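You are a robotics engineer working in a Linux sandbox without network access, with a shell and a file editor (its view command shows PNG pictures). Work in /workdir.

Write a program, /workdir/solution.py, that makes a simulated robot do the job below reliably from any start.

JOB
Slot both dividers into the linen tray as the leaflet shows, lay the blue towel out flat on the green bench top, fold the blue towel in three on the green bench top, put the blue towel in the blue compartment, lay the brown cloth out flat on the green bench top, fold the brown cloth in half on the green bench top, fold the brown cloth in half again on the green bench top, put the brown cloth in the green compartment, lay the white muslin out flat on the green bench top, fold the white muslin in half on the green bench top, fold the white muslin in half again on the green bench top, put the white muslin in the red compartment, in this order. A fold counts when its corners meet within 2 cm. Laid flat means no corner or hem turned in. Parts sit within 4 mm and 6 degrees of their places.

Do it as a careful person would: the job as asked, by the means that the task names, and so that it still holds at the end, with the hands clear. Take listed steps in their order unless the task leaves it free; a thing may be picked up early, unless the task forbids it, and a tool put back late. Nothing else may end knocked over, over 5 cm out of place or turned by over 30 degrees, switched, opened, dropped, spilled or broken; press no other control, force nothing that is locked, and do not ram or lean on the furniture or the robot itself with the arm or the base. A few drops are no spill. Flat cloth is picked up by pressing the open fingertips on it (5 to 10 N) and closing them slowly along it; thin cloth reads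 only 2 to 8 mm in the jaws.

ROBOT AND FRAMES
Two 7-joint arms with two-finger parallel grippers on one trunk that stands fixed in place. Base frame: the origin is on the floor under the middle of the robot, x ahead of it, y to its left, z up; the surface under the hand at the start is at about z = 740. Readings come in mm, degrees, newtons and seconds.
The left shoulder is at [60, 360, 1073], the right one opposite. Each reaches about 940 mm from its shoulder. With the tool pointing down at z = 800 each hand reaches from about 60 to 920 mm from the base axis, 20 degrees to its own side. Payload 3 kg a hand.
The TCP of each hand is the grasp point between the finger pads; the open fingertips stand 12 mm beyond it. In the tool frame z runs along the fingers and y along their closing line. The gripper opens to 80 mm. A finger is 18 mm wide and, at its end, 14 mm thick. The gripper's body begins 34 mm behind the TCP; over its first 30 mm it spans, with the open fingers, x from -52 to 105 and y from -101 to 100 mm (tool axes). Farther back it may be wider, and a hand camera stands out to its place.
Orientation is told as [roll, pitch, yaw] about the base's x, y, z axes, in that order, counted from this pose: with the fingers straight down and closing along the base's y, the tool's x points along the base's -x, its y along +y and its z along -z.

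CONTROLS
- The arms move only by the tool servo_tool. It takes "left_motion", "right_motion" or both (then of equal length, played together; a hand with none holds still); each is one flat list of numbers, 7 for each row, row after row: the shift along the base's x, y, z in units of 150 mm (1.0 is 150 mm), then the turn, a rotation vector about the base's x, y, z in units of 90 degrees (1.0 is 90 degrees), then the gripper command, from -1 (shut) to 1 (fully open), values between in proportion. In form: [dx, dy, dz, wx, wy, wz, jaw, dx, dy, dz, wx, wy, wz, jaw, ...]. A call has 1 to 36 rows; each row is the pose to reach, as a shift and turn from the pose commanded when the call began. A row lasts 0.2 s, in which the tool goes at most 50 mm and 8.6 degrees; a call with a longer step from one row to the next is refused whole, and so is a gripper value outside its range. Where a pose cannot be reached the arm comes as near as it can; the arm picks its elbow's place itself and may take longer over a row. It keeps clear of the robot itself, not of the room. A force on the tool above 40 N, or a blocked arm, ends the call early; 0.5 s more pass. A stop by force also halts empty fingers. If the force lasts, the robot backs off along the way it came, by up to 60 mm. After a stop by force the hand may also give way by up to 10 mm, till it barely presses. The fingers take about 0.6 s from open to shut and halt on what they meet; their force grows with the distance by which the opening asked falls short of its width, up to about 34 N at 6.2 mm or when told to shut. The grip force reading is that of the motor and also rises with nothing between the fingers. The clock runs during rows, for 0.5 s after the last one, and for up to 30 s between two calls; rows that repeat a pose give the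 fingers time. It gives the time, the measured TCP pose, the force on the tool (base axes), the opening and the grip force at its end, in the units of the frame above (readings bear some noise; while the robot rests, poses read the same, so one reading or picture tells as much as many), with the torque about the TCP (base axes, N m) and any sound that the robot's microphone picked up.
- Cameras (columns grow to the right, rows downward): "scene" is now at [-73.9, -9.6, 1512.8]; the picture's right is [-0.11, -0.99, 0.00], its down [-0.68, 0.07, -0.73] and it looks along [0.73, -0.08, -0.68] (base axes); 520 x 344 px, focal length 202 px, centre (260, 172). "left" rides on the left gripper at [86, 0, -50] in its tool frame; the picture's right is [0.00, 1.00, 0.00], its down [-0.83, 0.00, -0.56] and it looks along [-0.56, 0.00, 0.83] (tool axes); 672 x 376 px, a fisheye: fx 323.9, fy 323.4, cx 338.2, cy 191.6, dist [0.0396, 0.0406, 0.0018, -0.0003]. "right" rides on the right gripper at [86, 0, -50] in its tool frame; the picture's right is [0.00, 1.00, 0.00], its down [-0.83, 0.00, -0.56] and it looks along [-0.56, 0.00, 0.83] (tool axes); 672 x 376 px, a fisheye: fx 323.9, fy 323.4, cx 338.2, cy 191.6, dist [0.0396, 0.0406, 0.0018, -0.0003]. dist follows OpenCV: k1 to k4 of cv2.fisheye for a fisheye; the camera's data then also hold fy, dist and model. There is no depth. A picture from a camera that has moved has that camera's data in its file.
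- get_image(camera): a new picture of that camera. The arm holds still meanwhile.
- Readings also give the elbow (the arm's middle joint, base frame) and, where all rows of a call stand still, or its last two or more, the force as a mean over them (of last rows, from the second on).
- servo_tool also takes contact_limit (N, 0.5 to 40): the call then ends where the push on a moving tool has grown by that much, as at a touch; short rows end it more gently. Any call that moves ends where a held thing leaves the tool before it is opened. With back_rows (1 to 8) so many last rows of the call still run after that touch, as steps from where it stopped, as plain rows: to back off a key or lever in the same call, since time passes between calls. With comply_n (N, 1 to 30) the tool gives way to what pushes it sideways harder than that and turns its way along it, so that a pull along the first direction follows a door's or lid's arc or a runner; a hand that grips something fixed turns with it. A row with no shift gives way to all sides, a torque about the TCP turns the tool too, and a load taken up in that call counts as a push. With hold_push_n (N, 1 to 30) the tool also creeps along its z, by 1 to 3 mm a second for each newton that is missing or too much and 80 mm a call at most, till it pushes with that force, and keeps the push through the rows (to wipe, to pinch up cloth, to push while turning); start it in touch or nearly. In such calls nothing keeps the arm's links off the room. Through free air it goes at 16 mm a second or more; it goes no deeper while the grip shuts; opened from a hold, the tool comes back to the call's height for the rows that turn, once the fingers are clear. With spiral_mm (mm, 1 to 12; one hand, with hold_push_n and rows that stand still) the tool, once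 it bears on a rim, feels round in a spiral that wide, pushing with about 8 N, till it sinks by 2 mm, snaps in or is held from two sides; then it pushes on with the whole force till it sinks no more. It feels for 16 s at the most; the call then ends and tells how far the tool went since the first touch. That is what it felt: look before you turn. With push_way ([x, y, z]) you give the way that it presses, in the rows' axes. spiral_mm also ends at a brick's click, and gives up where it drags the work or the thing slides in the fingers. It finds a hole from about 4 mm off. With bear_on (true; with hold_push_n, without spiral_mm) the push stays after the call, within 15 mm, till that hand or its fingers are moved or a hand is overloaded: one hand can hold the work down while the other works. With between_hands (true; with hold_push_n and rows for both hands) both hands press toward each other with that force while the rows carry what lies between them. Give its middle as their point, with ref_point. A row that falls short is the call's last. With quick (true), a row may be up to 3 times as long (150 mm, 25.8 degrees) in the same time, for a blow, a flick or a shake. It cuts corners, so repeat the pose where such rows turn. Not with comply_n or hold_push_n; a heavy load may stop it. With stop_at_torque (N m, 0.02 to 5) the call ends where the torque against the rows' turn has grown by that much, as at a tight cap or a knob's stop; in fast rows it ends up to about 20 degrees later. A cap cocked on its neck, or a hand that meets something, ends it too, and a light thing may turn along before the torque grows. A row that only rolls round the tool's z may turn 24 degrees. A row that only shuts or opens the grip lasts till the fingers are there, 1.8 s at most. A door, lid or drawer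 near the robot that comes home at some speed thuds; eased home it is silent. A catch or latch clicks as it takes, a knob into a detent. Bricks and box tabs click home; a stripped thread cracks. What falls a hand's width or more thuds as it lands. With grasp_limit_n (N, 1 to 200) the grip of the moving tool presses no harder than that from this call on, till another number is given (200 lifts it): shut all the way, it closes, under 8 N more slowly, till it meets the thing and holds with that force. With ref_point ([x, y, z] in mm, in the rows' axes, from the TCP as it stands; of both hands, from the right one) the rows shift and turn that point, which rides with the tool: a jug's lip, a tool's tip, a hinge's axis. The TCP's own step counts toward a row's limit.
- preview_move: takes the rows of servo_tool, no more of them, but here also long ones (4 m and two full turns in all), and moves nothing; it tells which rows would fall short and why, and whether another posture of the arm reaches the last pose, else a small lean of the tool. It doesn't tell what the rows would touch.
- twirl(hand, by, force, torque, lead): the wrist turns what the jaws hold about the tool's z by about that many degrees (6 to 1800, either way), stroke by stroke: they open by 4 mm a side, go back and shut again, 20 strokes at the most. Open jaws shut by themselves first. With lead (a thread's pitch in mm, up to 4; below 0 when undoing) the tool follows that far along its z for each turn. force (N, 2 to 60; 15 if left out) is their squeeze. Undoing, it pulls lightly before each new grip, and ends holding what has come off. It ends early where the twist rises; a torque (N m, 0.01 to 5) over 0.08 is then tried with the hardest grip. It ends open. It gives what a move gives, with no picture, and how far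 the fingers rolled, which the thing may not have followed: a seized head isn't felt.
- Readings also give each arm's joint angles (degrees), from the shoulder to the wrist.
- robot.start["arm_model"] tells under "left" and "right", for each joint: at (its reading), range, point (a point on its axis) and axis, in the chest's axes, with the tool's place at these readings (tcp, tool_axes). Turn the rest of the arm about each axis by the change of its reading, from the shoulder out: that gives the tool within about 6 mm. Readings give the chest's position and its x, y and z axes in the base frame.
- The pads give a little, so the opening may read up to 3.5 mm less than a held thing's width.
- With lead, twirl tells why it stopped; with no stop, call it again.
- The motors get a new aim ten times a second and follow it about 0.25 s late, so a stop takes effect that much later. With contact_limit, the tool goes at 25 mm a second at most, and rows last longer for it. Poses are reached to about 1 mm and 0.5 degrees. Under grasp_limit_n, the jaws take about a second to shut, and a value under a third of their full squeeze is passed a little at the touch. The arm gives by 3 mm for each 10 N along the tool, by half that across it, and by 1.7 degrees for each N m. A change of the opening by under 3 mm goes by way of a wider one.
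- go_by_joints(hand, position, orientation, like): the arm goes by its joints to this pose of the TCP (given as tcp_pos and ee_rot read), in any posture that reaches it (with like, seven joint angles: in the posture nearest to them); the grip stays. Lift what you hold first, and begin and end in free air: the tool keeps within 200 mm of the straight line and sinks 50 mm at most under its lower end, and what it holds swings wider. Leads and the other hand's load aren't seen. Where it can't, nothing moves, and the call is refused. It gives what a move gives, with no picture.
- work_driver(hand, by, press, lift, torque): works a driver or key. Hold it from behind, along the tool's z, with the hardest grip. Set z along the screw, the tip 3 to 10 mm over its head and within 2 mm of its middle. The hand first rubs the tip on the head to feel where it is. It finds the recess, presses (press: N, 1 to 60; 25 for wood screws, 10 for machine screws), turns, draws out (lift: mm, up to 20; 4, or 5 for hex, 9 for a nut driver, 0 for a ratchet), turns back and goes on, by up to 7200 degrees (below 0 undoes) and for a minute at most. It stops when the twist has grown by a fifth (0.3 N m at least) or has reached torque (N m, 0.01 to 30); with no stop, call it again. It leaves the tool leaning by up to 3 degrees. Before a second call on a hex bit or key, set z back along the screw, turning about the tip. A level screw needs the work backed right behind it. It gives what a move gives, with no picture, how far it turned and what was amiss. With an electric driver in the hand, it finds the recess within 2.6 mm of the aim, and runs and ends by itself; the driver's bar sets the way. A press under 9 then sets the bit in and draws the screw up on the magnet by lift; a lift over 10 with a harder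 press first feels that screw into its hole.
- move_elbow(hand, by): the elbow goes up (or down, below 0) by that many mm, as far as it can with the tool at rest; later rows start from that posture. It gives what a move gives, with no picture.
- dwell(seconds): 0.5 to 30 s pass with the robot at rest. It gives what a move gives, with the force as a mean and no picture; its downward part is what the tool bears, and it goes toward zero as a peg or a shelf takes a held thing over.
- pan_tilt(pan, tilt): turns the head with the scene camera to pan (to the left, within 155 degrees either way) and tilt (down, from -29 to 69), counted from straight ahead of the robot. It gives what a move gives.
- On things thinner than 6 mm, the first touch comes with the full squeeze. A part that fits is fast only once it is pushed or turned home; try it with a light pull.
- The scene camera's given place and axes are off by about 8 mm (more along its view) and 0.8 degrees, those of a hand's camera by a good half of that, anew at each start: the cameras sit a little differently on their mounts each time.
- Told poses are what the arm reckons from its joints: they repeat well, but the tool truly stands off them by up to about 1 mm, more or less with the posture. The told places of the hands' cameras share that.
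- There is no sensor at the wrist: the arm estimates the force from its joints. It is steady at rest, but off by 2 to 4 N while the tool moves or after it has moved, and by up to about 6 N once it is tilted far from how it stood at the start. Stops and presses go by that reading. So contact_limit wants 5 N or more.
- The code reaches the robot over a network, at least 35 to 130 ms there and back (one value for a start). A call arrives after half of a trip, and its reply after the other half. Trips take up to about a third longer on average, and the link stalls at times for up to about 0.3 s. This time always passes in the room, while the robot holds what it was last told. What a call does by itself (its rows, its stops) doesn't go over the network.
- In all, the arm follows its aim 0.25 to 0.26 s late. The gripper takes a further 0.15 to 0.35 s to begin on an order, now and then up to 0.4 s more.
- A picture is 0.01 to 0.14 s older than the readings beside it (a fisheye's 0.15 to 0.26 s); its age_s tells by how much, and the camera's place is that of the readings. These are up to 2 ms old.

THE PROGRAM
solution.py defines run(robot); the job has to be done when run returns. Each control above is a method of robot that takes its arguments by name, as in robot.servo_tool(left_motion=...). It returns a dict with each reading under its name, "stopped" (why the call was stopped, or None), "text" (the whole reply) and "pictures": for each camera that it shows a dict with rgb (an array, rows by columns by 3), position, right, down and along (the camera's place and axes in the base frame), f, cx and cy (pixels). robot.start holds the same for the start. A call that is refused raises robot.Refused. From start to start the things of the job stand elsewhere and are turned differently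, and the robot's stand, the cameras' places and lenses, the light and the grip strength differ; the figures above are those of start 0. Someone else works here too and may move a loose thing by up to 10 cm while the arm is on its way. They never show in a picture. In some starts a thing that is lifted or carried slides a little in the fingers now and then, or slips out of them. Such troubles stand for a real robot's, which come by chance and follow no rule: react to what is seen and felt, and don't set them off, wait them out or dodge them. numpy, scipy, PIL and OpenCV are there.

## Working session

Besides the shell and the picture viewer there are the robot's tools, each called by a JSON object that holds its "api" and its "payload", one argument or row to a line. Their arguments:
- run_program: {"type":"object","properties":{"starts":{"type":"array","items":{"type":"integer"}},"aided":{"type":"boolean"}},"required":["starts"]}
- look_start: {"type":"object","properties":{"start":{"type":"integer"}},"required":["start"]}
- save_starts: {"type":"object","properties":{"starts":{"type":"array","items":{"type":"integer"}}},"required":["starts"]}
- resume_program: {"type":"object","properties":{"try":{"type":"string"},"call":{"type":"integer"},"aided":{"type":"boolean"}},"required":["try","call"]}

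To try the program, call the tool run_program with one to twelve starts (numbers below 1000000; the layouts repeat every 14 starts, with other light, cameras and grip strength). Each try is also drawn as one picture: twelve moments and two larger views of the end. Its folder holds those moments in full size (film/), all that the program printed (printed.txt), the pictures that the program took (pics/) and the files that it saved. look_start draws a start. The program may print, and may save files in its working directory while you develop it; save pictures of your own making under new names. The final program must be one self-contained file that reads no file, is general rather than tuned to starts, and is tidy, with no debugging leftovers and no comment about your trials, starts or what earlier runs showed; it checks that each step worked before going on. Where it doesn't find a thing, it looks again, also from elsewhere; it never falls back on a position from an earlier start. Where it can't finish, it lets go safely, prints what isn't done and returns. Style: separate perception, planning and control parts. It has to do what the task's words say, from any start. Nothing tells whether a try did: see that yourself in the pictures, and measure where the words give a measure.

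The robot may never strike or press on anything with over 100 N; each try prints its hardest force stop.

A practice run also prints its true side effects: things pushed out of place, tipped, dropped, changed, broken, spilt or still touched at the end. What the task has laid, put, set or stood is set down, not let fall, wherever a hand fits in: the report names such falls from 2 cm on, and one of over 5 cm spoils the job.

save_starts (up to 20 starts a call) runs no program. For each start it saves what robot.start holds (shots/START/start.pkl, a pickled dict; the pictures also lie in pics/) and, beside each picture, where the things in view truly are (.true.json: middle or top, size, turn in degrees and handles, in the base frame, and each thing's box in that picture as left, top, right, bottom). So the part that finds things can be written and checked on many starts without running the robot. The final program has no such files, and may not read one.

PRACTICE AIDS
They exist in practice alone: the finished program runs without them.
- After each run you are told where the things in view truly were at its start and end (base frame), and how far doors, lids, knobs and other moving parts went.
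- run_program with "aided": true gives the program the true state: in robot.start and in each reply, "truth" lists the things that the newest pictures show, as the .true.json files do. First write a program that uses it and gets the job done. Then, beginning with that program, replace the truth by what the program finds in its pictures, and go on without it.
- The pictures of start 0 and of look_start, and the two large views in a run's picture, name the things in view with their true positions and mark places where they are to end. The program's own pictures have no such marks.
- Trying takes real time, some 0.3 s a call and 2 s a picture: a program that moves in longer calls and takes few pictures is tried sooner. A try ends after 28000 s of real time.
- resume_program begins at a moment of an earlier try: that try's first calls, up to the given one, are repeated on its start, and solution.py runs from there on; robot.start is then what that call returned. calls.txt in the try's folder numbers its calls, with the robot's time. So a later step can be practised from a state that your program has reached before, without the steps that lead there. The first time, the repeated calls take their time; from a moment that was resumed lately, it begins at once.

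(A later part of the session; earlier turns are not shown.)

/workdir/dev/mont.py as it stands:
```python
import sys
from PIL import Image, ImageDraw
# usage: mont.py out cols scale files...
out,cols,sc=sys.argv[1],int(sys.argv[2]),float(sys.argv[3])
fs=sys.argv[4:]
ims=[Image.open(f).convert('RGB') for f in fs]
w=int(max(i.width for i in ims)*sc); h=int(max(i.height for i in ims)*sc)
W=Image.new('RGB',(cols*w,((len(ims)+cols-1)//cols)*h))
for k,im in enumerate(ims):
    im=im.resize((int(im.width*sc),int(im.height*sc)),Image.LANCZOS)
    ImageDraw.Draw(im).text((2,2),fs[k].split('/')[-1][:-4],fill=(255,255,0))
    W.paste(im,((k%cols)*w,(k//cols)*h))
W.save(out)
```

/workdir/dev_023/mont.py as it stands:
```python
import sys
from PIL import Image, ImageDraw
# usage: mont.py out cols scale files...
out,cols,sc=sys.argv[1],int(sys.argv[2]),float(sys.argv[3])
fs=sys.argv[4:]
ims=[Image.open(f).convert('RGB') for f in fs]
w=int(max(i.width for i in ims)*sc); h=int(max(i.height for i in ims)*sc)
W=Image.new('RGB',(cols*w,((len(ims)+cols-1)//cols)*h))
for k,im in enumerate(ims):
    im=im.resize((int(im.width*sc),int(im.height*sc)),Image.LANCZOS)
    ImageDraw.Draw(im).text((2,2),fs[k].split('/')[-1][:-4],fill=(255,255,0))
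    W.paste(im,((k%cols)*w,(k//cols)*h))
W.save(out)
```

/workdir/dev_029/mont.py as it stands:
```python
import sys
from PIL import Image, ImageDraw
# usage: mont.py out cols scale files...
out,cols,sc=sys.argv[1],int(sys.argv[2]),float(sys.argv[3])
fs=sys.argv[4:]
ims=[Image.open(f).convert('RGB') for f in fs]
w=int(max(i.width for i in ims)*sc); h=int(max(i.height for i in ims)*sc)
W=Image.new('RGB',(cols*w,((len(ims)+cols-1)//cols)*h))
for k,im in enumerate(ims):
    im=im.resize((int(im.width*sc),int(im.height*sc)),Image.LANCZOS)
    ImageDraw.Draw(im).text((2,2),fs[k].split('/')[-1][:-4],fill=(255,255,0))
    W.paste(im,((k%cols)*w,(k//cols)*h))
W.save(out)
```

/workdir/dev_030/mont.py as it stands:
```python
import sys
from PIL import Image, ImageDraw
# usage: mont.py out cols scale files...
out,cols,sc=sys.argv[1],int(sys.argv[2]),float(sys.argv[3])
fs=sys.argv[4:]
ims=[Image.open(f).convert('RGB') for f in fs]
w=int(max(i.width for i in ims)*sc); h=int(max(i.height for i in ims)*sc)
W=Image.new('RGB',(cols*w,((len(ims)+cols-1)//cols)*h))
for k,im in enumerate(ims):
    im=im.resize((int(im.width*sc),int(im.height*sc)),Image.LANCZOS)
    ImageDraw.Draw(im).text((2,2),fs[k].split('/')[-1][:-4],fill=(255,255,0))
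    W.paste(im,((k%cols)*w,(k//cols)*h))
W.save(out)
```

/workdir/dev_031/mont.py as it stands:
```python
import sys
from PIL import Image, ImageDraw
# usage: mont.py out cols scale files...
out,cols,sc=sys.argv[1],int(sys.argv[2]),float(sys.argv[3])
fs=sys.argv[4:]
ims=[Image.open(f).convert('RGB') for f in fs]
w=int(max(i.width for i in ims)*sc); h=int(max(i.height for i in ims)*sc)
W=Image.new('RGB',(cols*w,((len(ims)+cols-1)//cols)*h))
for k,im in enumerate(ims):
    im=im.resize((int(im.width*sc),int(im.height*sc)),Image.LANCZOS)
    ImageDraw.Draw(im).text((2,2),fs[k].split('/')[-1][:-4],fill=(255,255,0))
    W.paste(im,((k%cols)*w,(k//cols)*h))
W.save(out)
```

```bash
cd /workdir/runs; python3 ../dev/mont.py /tmp/a.png 3 0.85 037_start2/pics/{056,058,063}_right.png 037_start3/pics/{109,113,117}_right.png 037_start4/pics/{091,095,100}_right.png 037_start9/pics/{101,109,126}_right.png 037_start10/pics/{044,055}_right.png 037_start10/pics/038_scene.png; sed -n 45,66p 037_start2/log.txt | cut -c1-220;  sed -n 82,135p 037_start9/log.txt | cut -c1-200
```

```text
[ 42    51s w   90] DROPPED {'centre': [763.0, -511.0, 784.0], 'yaw': -90.0, 'tilt': 6}
[ 42    51s w   90] SETBACK test drop
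   .  43   51.6 2  l[ 569.4  539.8 1131.3][ 0. 16.  0.] F[-0. -1.  2.] w80.0 g0 r[ 736.6 -516.5  873.4][ -10.    0. -180.] F[ 2. -1.  0.] w39.5 g0 
   .  44   52.4 1  r[ 736.5 -516.6  890.2][ -10.    0. -180.] F[ 3. -1.  0.] w39.5 g0 
[ 44    52s w   92] joints left [ -8.1   6.5 -10.1  99.4  -3.9  89.4 -17.5]
[ 44    52s w   92] joints right [ -57.2   56.4   56.7   87.2  -39.2   63.1 -174.8]
   .  45   55.1 11 {'quick': True} l[ 570.   539.5 1131.6][ 0. 16.  0.] F[-1. -0.  2.] w80.0 g0 r[ 705.5 -469.9  987.7][ 4.  2. 15.] F[ 3. -2.  0.] w79.5 g0 
   .  46   56.7 5 {'quick': True} l[ 568.9  540.  1131.3][ 0. 16.  0.] F[-1. -1.  2.] w80.0 g0 r[ 698.1 -457.2 1013.6][  0.   4. -30.] F[ 2. -1.  1.] w79.5 g0 
[ 47    57s w   99] support 79
[ 47    57s w   99] tray Frame(origin=array([ 754.9, -576.8]), yaw=np.float64(0.09174890180627059)) {'centre': [756.0, -575.0, 760.0], 'yaw': -90.0, 'tilt': 0}
   .  48   59.9 10 {'quick': True} l[ 569.   540.2 1131.1][ 0. 16.  0.] F[-1.  0.  2.] w80.0 g0 r[ 784.7 -225.7 1035. ][-0. 29. 90.] F[ 1. -1. -2.] w79.5 g0 
[ 49    60s w  104] match (np.float32(0.8176638), Frame(origin=array([ 548., -327.]), yaw=np.float64(-90.0)))
[ 49    60s w  104] rough Frame(origin=array([ 548., -327.]), yaw=np.float64(-90.0))
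   .  50   62.2 6 {'quick': True} l[ 569.5  540.5 1130.9][ 0. 16.  0.] F[-2.  0.  2.] w80.0 g0 r[ 754.3 -525.6  893.9][ 0. 29. 90.] F[ 1. -1. -0.] w79.5 g0 
[ 51    62s w  109] support 48
[ 51    62s w  109] tray Frame(origin=array([ 756.8, -576.4]), yaw=np.float64(0.022707843203119353)) {'centre': [756.0, -575.0, 760.0], 'yaw': -90.0, 'tilt': 0}
   .  52   64.2 6 {'quick': True} l[ 569.4  539.9 1131.1][ 0. 16.  0.] F[-0. -0.  1.] w80.0 g0 r[ 548.5 -276.3  929.8][-0. 29. 90.] F[ 1. -1.  0.] w79.5 g0 
[ 53    64s w  113] match (0.6, None)
[ 53    64s w  113] fine None {'centre': [763.0, -510.0, 784.0], 'yaw': -90.0, 'tilt': 6}
   .  54   67.1 9 {'quick': True} l[ 569.3  539.9 1131.1][ 0. 16.  0.] F[-1. -0.  2.] w80.0 g0 r[ 596.1 -326.6  973.3][ 0. 31.  0.] F[ 3. -2.  0.] w79.5 g0 
[ 55    67s w  118] match (1.0, None)
[ 55    67s w  118] lying None {'centre': [763.0, -510.0, 784.0], 'yaw': -90.0, 'tilt': 6}
[ 71   118s w  199] DROPPED {'centre': [859.0, -96.0, 745.0], 'yaw': -29.0, 'tilt': 90}
[ 71   118s w  199] SETBACK test drop
   .  72  119.6 2  l[ 569.5  540.  1134.4][ 0. 16.  0.] F[ 0.  0. -1.] w80.0 g0 r[ 846.8 -140.8  873. ][-14.  -4.  67.] F[ 0.  1. -1.] w39.7 g0 
   .  73  120.4 1  r[ 846.8 -141.   889. ][-14.  -4.  67.] F[ 1.  1. -0.] w39.7 g0 
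[ 73   120s w  201] joints left [-13.3   6.3  -4.6  98.9  -4.5  89.8 -17.2]
[ 73   120s w  201] joints right [  6.8  57.   15.9  62.5 -24.8  50.2 -38.3]
   .  74  122.9 9 {'quick': True} l[ 569.4  540.  1134.2][ 0. 16.  0.] F[-1.  1. -0.] w80.0 g0 r[ 699.5 -355.5 1015.1][ -0.   4. -30.] F[ 0.  1. -0.] w79.6 g0 
[ 75   123s w  205] support 87
[ 75   123s w  205] tray Frame(origin=array([ 759.6, -474.8]), yaw=np.float64(0.22729990907772565)) {'centre': [760.0, -474.0, 760.0], 'yaw': -90.0, 'tilt': 0}
   .  76  126.0 11 {'quick': True} l[ 569.4  540.  1134.2][ 0. 16.  0.] F[-2.  0. -1.] w80.0 g0 r[ 799.9 -213.1 1029.8][-16.  15. 133.] F[ 1. -0.  1.] w79.6 g0 
   .  77  127.6 5 {'quick': True} l[ 569.3  540.3 1134.2][ 0. 16.  0.] F[-1.  1. -2.] w80.0 g0 r[ 827.5 -174.4 1034.9][ -0.  29. 180.] F[0. 0. 0.] w79.6 g0 
[ 78   128s w  212] match (np.float32(0.99248123), Frame(origin=array([860., -99.]), yaw=np.float64(60.0)))
[ 78   128s w  212] rough Frame(origin=array([860., -99.]), yaw=np.float64(60.0))
   .  79  130.1 6 {'quick': True} l[ 569.5  540.  1134.2][ 0. 16.  0.] F[-1.  0. -1.] w80.0 g0 r[ 708.  -383.2  894.9][  0.  29. 180.] F[1. 0. 1.] w79.6 g0 
[ 80   130s w  216] support 38
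[ 80   130s w  216] tray Frame(origin=array([ 759.2, -474.1]), yaw=np.float64(0.2618348650188481)) {'centre': [760.0, -474.0, 760.0], 'yaw': -90.0, 'tilt': 0}
   .  81  132.2 6 {'quick': True} l[ 569.5  540.  1134.1][ 0. 16.  0.] F[ 1.  1. -2.] w80.0 g0 r[808.9 -98.9 929.8][   0.   29. -180.] F[ 0. -0.  0.] w79.6 g0 
[ 82   132s w  220] match (np.float32(0.9699248), Frame(origin=array([858.5, -97.5]), yaw=np.float64(60.0)))
[ 82   132s w  220] agreeing [ 0 17]
[ 82   132s w  220] fine None {'centre': [859.0, -96.0, 745.0], 'yaw': -29.0, 'tilt': 90}
   .  83  134.6 5 {'quick': True} l[ 569.3  540.3 1134.1][ 0. 16.  0.] F[-1.  1.  0.] w80.0 g0 r[818.6 -75.  972.2][ -0.  31. 150.] F[1. 2. 0.] w79.6 g0 
[ 84   135s w  224] match (np.float32(1.3462375), Frame(origin=array([860., -96.]), yaw=np.float64(60.0)))
[ 84   135s w  224] lying Frame(origin=array([860., -96.]), yaw=np.float64(60.0)) {'centre': [859.0, -96.0, 745.0], 'yaw': -29.0, 'tilt': 90}
   .  85  138.2 11 {'quick': True} l[ 569.   540.4 1128.1][ 0. 16.  0.] F[-1.  2.  0.] w80.0 g0 r[860.1 -96.2 836.2][  0. -20.  45.] F[ 0. -1.  0.] w0.0 g24 
   .  86  139.5 3  r[860.5 -96.2 781.6][  0. -20.  45.] F[1. 1. 0.] w0.0 g24 
   .  87  141.5 7 {'hold_push_n': 6.0, 'push_way': [0, 0, -1]} r[860.2 -96.3 772.5][  0. -20.  45.] F[0. 0. 2.] w0.0 g24 
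   .  88  142.9 4 {'hold_push_n': 6.0, 'push_way': [0, 0, -1]} r[824.7 -95.6 767.6][  0. -20.  45.] F[2. 2. 2.] w0.0 g24 
   .  89  143.9 2  r[824.2 -95.5 826.5][  0. -20.  45.] F[ 2. -0.  0.] w0.0 g24 
   .  90  146.6 10 {'quick': True} l[ 569.   540.  1128.6][ 0. 16.  0.] F[-1.  1. -1.] w80.0 g0 r[784.5 -72.3 973.9][  0.  31. 150.] F[-0.  1.  1.] w79.8 g0 
[ 91   147s w  239] match (np.float32(1.3236529), Frame(origin=array([860., -96.]), yaw=np.float64(60.0)))
[ 91   147s w  239] lying Frame(origin=array([860., -96.]), yaw=np.float64(60.0)) {'centre': [859.0, -96.0, 745.0], 'yaw': -29.0, 'tilt': 90}
   .  92  150.1 11 {'quick': True} l[ 569.3  539.5 1128. ][-0. 16.  0.] F[-1.  1. -0.] w80.0 g0 r[859.7 -96.5 834.9][  0. -20.  45.] F[-0.  0. -0.] w0.0 g24 
   .  93  151.4 3  r[860.6 -95.  783. ][ -0. -20.  45.] F[0. 0. 1.] w0.0 g24 
   .  94  153.5 7 {'hold_push_n': 6.0, 'push_way': [0, 0, -1]} r[860.4 -95.2 771.1][ -0. -20.  45.] F[-1.  2.  1.] w0.0 g24 
   .  95  154.9 4 {'hold_push_n': 6.0, 'push_way': [0, 0, -1]} r[824.8 -96.6 764.8][ -0. -20.  45.] F[2. 1. 2.] w0.0 g24 
   .  96  156.0 2  r[824.9 -96.9 823.8][  0. -20.  45.] F[1. 0. 1.] w0.0 g24 
   .  97  158.9 11 {'quick': True} l[ 569.   539.8 1128.2][-0. 16.  0.] F[ 0.  2. -1.] w80.0 g0 r[783.3 -70.9 973. ][  0.  31. 150.] F[ 1.  1. -0.] w80.0 g0 
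[ 98   159s w  252] match (np.float32(1.344793), Frame(origin=array([860., -96.]), yaw=np.float64(60.0)))
[ 98   159s w  252] lying Frame(origin=array([860., -96.]), yaw=np.float64(60.0)) {'centre': [859.0, -97.0, 745.0], 'yaw': -82.0, 'tilt': 90}
   .  99  162.2 10 {'quick': True} l[ 569.   539.8 1128.2][-0. 16.  0.] F[-1.  1. -0.] w80.0 g0 r[859.8 -96.4 834.7][ -0. -20.  46.] F[-0.  2.  1.] w0.0 g24 
   . 100  163.5 3  r[860.5 -96.  783.3][  0. -20.  45.] F[1. 1. 0.] w0.0 g24 
   . 101  165.5 7 {'hold_push_n': 6.0, 'push_way': [0, 0, -1]} r[860.  -95.9 775.6][  0. -20.  45.] F[2. 1. 2.] w0.0 g24 
   . 102  166.9 4 {'hold_push_n': 6.0, 'push_way': [0, 0, -1]} r[825.1 -95.9 770.3][  0. -20.  45.] F[2. 0. 2.] w0.0 g24 
   . 103  168.0 2  r[824.5 -97.2 830.1][  0. -20.  45.] F[0. 1. 1.] w0.0 g24 
   . 104  170.9 11 {'quick': True} l[ 569.1  539.6 1128.2][-0. 16.  0.] F[-0.  1. -2.] w80.0 g0 r[784.1 -71.  972.8][ -0.  31. 150.] F[ 0. -1.  1.] w80.0 g0 
[105   171s w  263] match (np.float32(1.3286717), Frame(origin=array([860., -96.]), yaw=np.float64(60.0)))
[105   171s w  263] lying Frame(origin=array([860., -96.]), yaw=np.float64(60.0)) {'centre': [859.0, -97.0, 745.0], 'yaw': -82.0, 'tilt': 90}
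   . 106  174.4 11 {'quick': True} l[ 569.1  540.3 1128. ][-0. 16.  0.] F[ 0.  2. -0.] w80.0 g0 r[860.  -96.  836.3][  0. -20.  45.] F[2. 0. 1.] w0.0 g24 
   . 107  176.4 3  r[859.9 -96.4 781.6][  0. -20.  45.] F[0. 0. 1.] w0.0 g24 
   . 108  178.4 7 {'hold_push_n': 6.0, 'push_way': [0, 0, -1]} r[860.1 -96.4 773.1][  0. -20.  45.] F[1. 0. 3.] w0.0 g24 
   . 109  179.9 4 {'hold_push_n': 6.0, 'push_way': [0, 0, -1]} r[824.6 -96.5 768.2][ -0. -20.  45.] F[2. 1. 1.] w0.0 g24 
   . 110  181.0 2  r[825.2 -96.5 827.5][  0. -20.  45.] F[1. 1. 0.] w0.0 g24 
[110   181s w  272] SETBACK the short divider lies where it cannot be taken
   . 111  182.5 2  l[ 569.1  540.4 1131.3][-0. 16.  0.] F[-1.  1. -1.] w80.0 g0 r[824.9 -96.6 830.7][  0. -20.  45.] F[ 1.  0. -0.] w39.9 g0 
```

View /tmp/a.png

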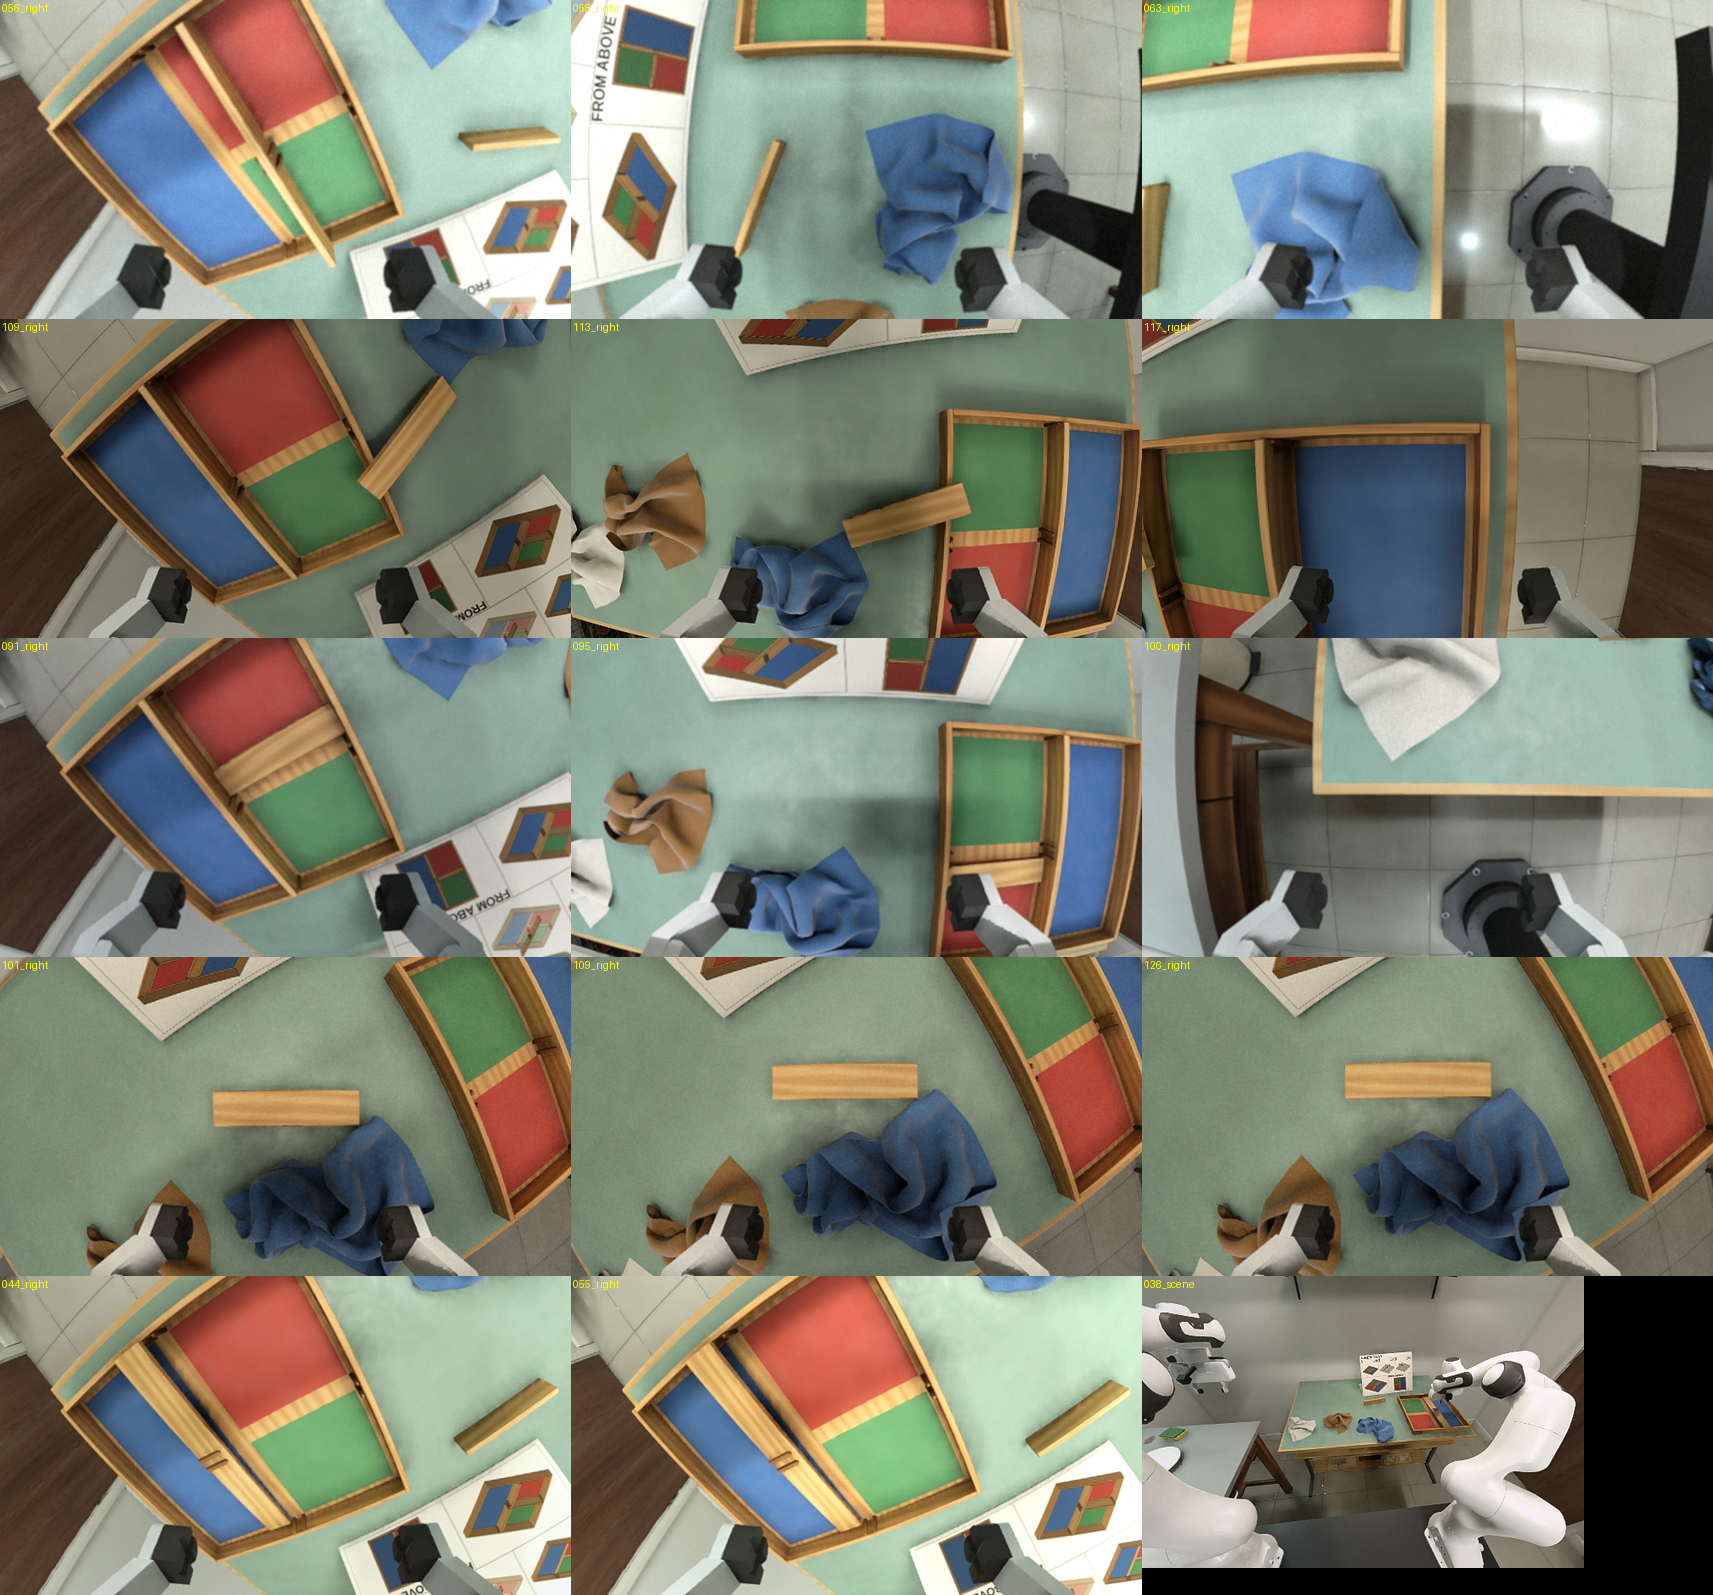

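```bash
cd /workdir; grep -n "floor_in_sight" dev/p*.py; cat dev/p2a_view.py | sed -n 1,140p; cat dev/t_ly.py; grep -h "left the tool\|slipped from" runs/03[0-7]*/log.txt runs/036*/printed.txt | grep -v "^   \." | cut -c1-110 | awk '{print}' | head -60
```

```text
dev/p2b_tray.py:41:def floor_in_sight(view, grid, tray):
dev/p2b_tray.py:177:    floors = floor_in_sight(view, grid, tray)
dev/p2c_cloth.py:143:    floors = floor_in_sight(view, grid, tray)


# ----------------------------------------------------------------------------------------------
# Perception
# ----------------------------------------------------------------------------------------------

# Colours as log(red/green), log(blue/green), counted from the green of the bench top.
TINT = {"bench": (0.0, 0.0), "wood": (0.40, -0.34), "red patch": (0.92, -0.05),
        "green patch": (-0.26, -0.28), "blue patch": (-0.21, 0.45),
        "blue": (-0.17, 0.41), "brown": (0.43, -0.33), "white": (0.17, 0.04)}


class Camera:
    """What has been learnt of a camera: the errors of its told pose, and its colour cast.

    `mount` holds a shift and a turn in the camera's axes, then the arm's tilt about x and y.
    """
    MOUNT_SPREAD = (4.0, 4.0, 4.0, 0.45, 0.45, 0.45, 0.3, 0.3)

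    def __init__(self):
        self.mount = np.zeros(8)
        self.bench_chroma = np.zeros(2)

    def learn_cast(self, view):
        self.bench_chroma = np.zeros(2)
        rgb, shown = view.sample(Grid(550, 1000, -450, 450, 4.0).points(BENCH_Z))
        tints, commonest = view.tint(rgb[shown]), np.array([-0.19, -0.10])
        for radius in (0.2, 0.12, 0.08, 0.06):
            near = np.linalg.norm(tints - commonest, axis=1) < radius
            if near.sum() > 50:
                commonest = np.median(tints[near], axis=0)
        self.bench_chroma = commonest


class View:
    """One picture, and the mapping between it and the room."""

    def __init__(self, picture, camera, opening=None):
        self.picture, self.camera = picture, camera
        self.told_axes = Rotation.from_matrix(
            np.array([picture[k] for k in ("right", "down", "along")], float).T).as_matrix()
        self.rgb = np.asarray(picture["rgb"], np.float32)
        self.free = self._outside_fingers(opening)

    @property
    def position(self):
        return self.picture["position"] + self.told_axes @ self.camera.mount[:3]

    def _pixels(self, in_camera):
        p = self.picture
        radius = np.maximum(np.hypot(in_camera[..., 0], in_camera[..., 1]), 1e-9)
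        angle = np.minimum(np.arctan2(radius, in_camera[..., 2]), 1.5)
        if p.get("model") == "fisheye":
            bent = angle * np.polyval(list(p["dist"])[::-1] + [1.0], angle ** 2)
        else:
            bent = np.tan(angle)
        focal = np.array([p["f"], p.get("fy", p["f"])])
        return in_camera[..., :2] * (bent / radius)[..., None] * focal + [p["cx"], p["cy"]]

    def project(self, points):
        mount = self.camera.mount
        axes = rotation([*mount[6:], 0.0]) @ self.told_axes @ rotation(mount[3:6])
        return self._pixels((points - self.position) @ axes) - 0.5

    def slid_to(self, points, z):
        """Where the lines of sight through these points cross a height."""
        rays = points - self.position
        return self.position + rays * (z - self.position[2]) / rays[..., 2:]

    def _outside_fingers(self, opening):
        free = np.ones(self.rgb.shape[:2], np.uint8)
        if opening is not None:
            camera_axes = np.array([[0, 1, 0], [-0.83, 0, -0.56], [-0.56, 0, 0.83]]).T
            for side in (-1, 1):
                box = [(x, side * (opening / 2 + y), z) for x in (-16, 16)
                       for y, z in ((-8, 16), (22, 16), (42, -36), (-8, -36))]
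                outline = self._pixels((np.array(box) - CAMERA_IN_TOOL) @ camera_axes)
                cv2.fillConvexPoly(free, cv2.convexHull(outline.astype(np.int32)), 0)
        free[[0, -1], :] = free[:, [0, -1]] = 0
        return free

    def sample(self, points):
        """Colours at a 2-D array of points in the room, and which of them the picture shows."""
        x, y = np.moveaxis(self.project(points).astype(np.float32), -1, 0)
        return (cv2.remap(self.rgb, x, y, cv2.INTER_LINEAR),
                cv2.remap(self.free, x, y, cv2.INTER_NEAREST) > 0)

    def tint(self, rgb):
        """Colour ratios, which are much the same in light and in shade."""
        log = np.log(rgb + 4.0)
        return log[..., ::2] - log[..., 1:2] - self.camera.bench_chroma

    def mismatch(self, rgb, name):
        """How far colours are from a named one. Overexposure makes it paler."""
        fullness = np.where(rgb.max(axis=-1, keepdims=True) > 248, 0.7, 1.0)
        return np.linalg.norm(self.tint(rgb) - fullness * TINT[name], axis=-1)

    def coloured(self, points, name, tolerance):
        rgb, shown = self.sample(points)
        return shown & (self.mismatch(cv2.blur(rgb, (3, 3)), name) < tolerance)


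class Grid:
    """A level raster: rows run along x, columns along y."""

    def __init__(self, x0, x1, y0, y1, step):
        self.first, self.step = np.array([x0, y0], float), step
        self.xy = np.stack(np.meshgrid(np.arange(x0, x1, step), np.arange(y0, y1, step),
                                       indexing="ij"), axis=-1).astype(float)

    @classmethod
    def around(cls, xy, half, step):
        return cls(xy[0] - half, xy[0] + half, xy[1] - half, xy[1] + half, step)

    def points(self, z):
        return at_height(self.xy, z)

    def at(self, raster, xy):
        cell = np.moveaxis((np.asarray(xy) - self.first) / self.step, -1, 0)
        return ndimage.map_coordinates(raster.astype(np.float32), cell, order=1)


def blobs(mask, least=1):
    """The connected parts of a mask, largest first."""
    count, labels, stats, _ = cv2.connectedComponentsWithStats(mask.astype(np.uint8))
    order = 1 + np.argsort(-stats[1:count, cv2.CC_STAT_AREA])
    return [labels == i for i in order if stats[i, cv2.CC_STAT_AREA] >= least]


def opened(mask, size):
    disc = cv2.getStructuringElement(cv2.MORPH_ELLIPSE, (size, size))
    return cv2.morphologyEx(mask.astype(np.uint8), cv2.MORPH_OPEN, disc) > 0


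def closed(mask, size):
    return ~opened(~mask, size)


def find_edges(view, points, outward, inside, outside, search):
    """Look along `outward` from each point for the step between two colours.
import sys
__name__='x'
exec(open('/workdir/dev/offcal.py').read())
def log(*a): global LAST; LAST=a[1][0]
load('p2b_tray')
import functools
_bm=best_match
def best_match(g,r,l,p,least): return _bm(g,r,l,p,0.0)
for run,di,a,b in (('036_start105',0,12,24),('036_start111',1,16,26),('036_start100',0,12,15),('036_start100',1,16,19),('036_start108',1,16,19)):
    tray,bench,cams,es=load_run('/workdir/runs/'+run)
    if di: tray=Frame(tray.origin+[4,-2],tray.yaw)
    for e in es[a:b]:
        v=view_of(e,cams); t=time.time()
        f=spot_lying_divider(v,DIVIDERS[di],tray,bench); s=LAST
        print(run,e['file'][-13:],v.position.round(),'%.2f'%s,f and f.origin.round(1),f and f.yaw,'%.1fs'%(time.time()-t))
[ 68   110s w  167] SETBACK stopped in row 12 (right hand): the held thing left the tool; the commanded pose i
[ 52    85s w  159] SETBACK stopped in row 8 (right hand): the held thing left the tool; the commanded pose is
[450   753s w 1524] SETBACK stopped in row 7 (right hand): the held thing left the tool; the commanded pose is
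[ 34    48s w   81] SETBACK stopped in row 7 (right hand): the held thing left the tool; the commanded pose is
   38 s  Trying again: stopped in row 7 (right hand): the held thing left the tool; the commanded pose is now 
  639 s  Trying again: stopped in row 3 (right hand): the held thing left the tool; the commanded pose is now 
   74 s  Trying again: stopped in row 8 (right hand): the held thing left the tool; the commanded pose is now 
```

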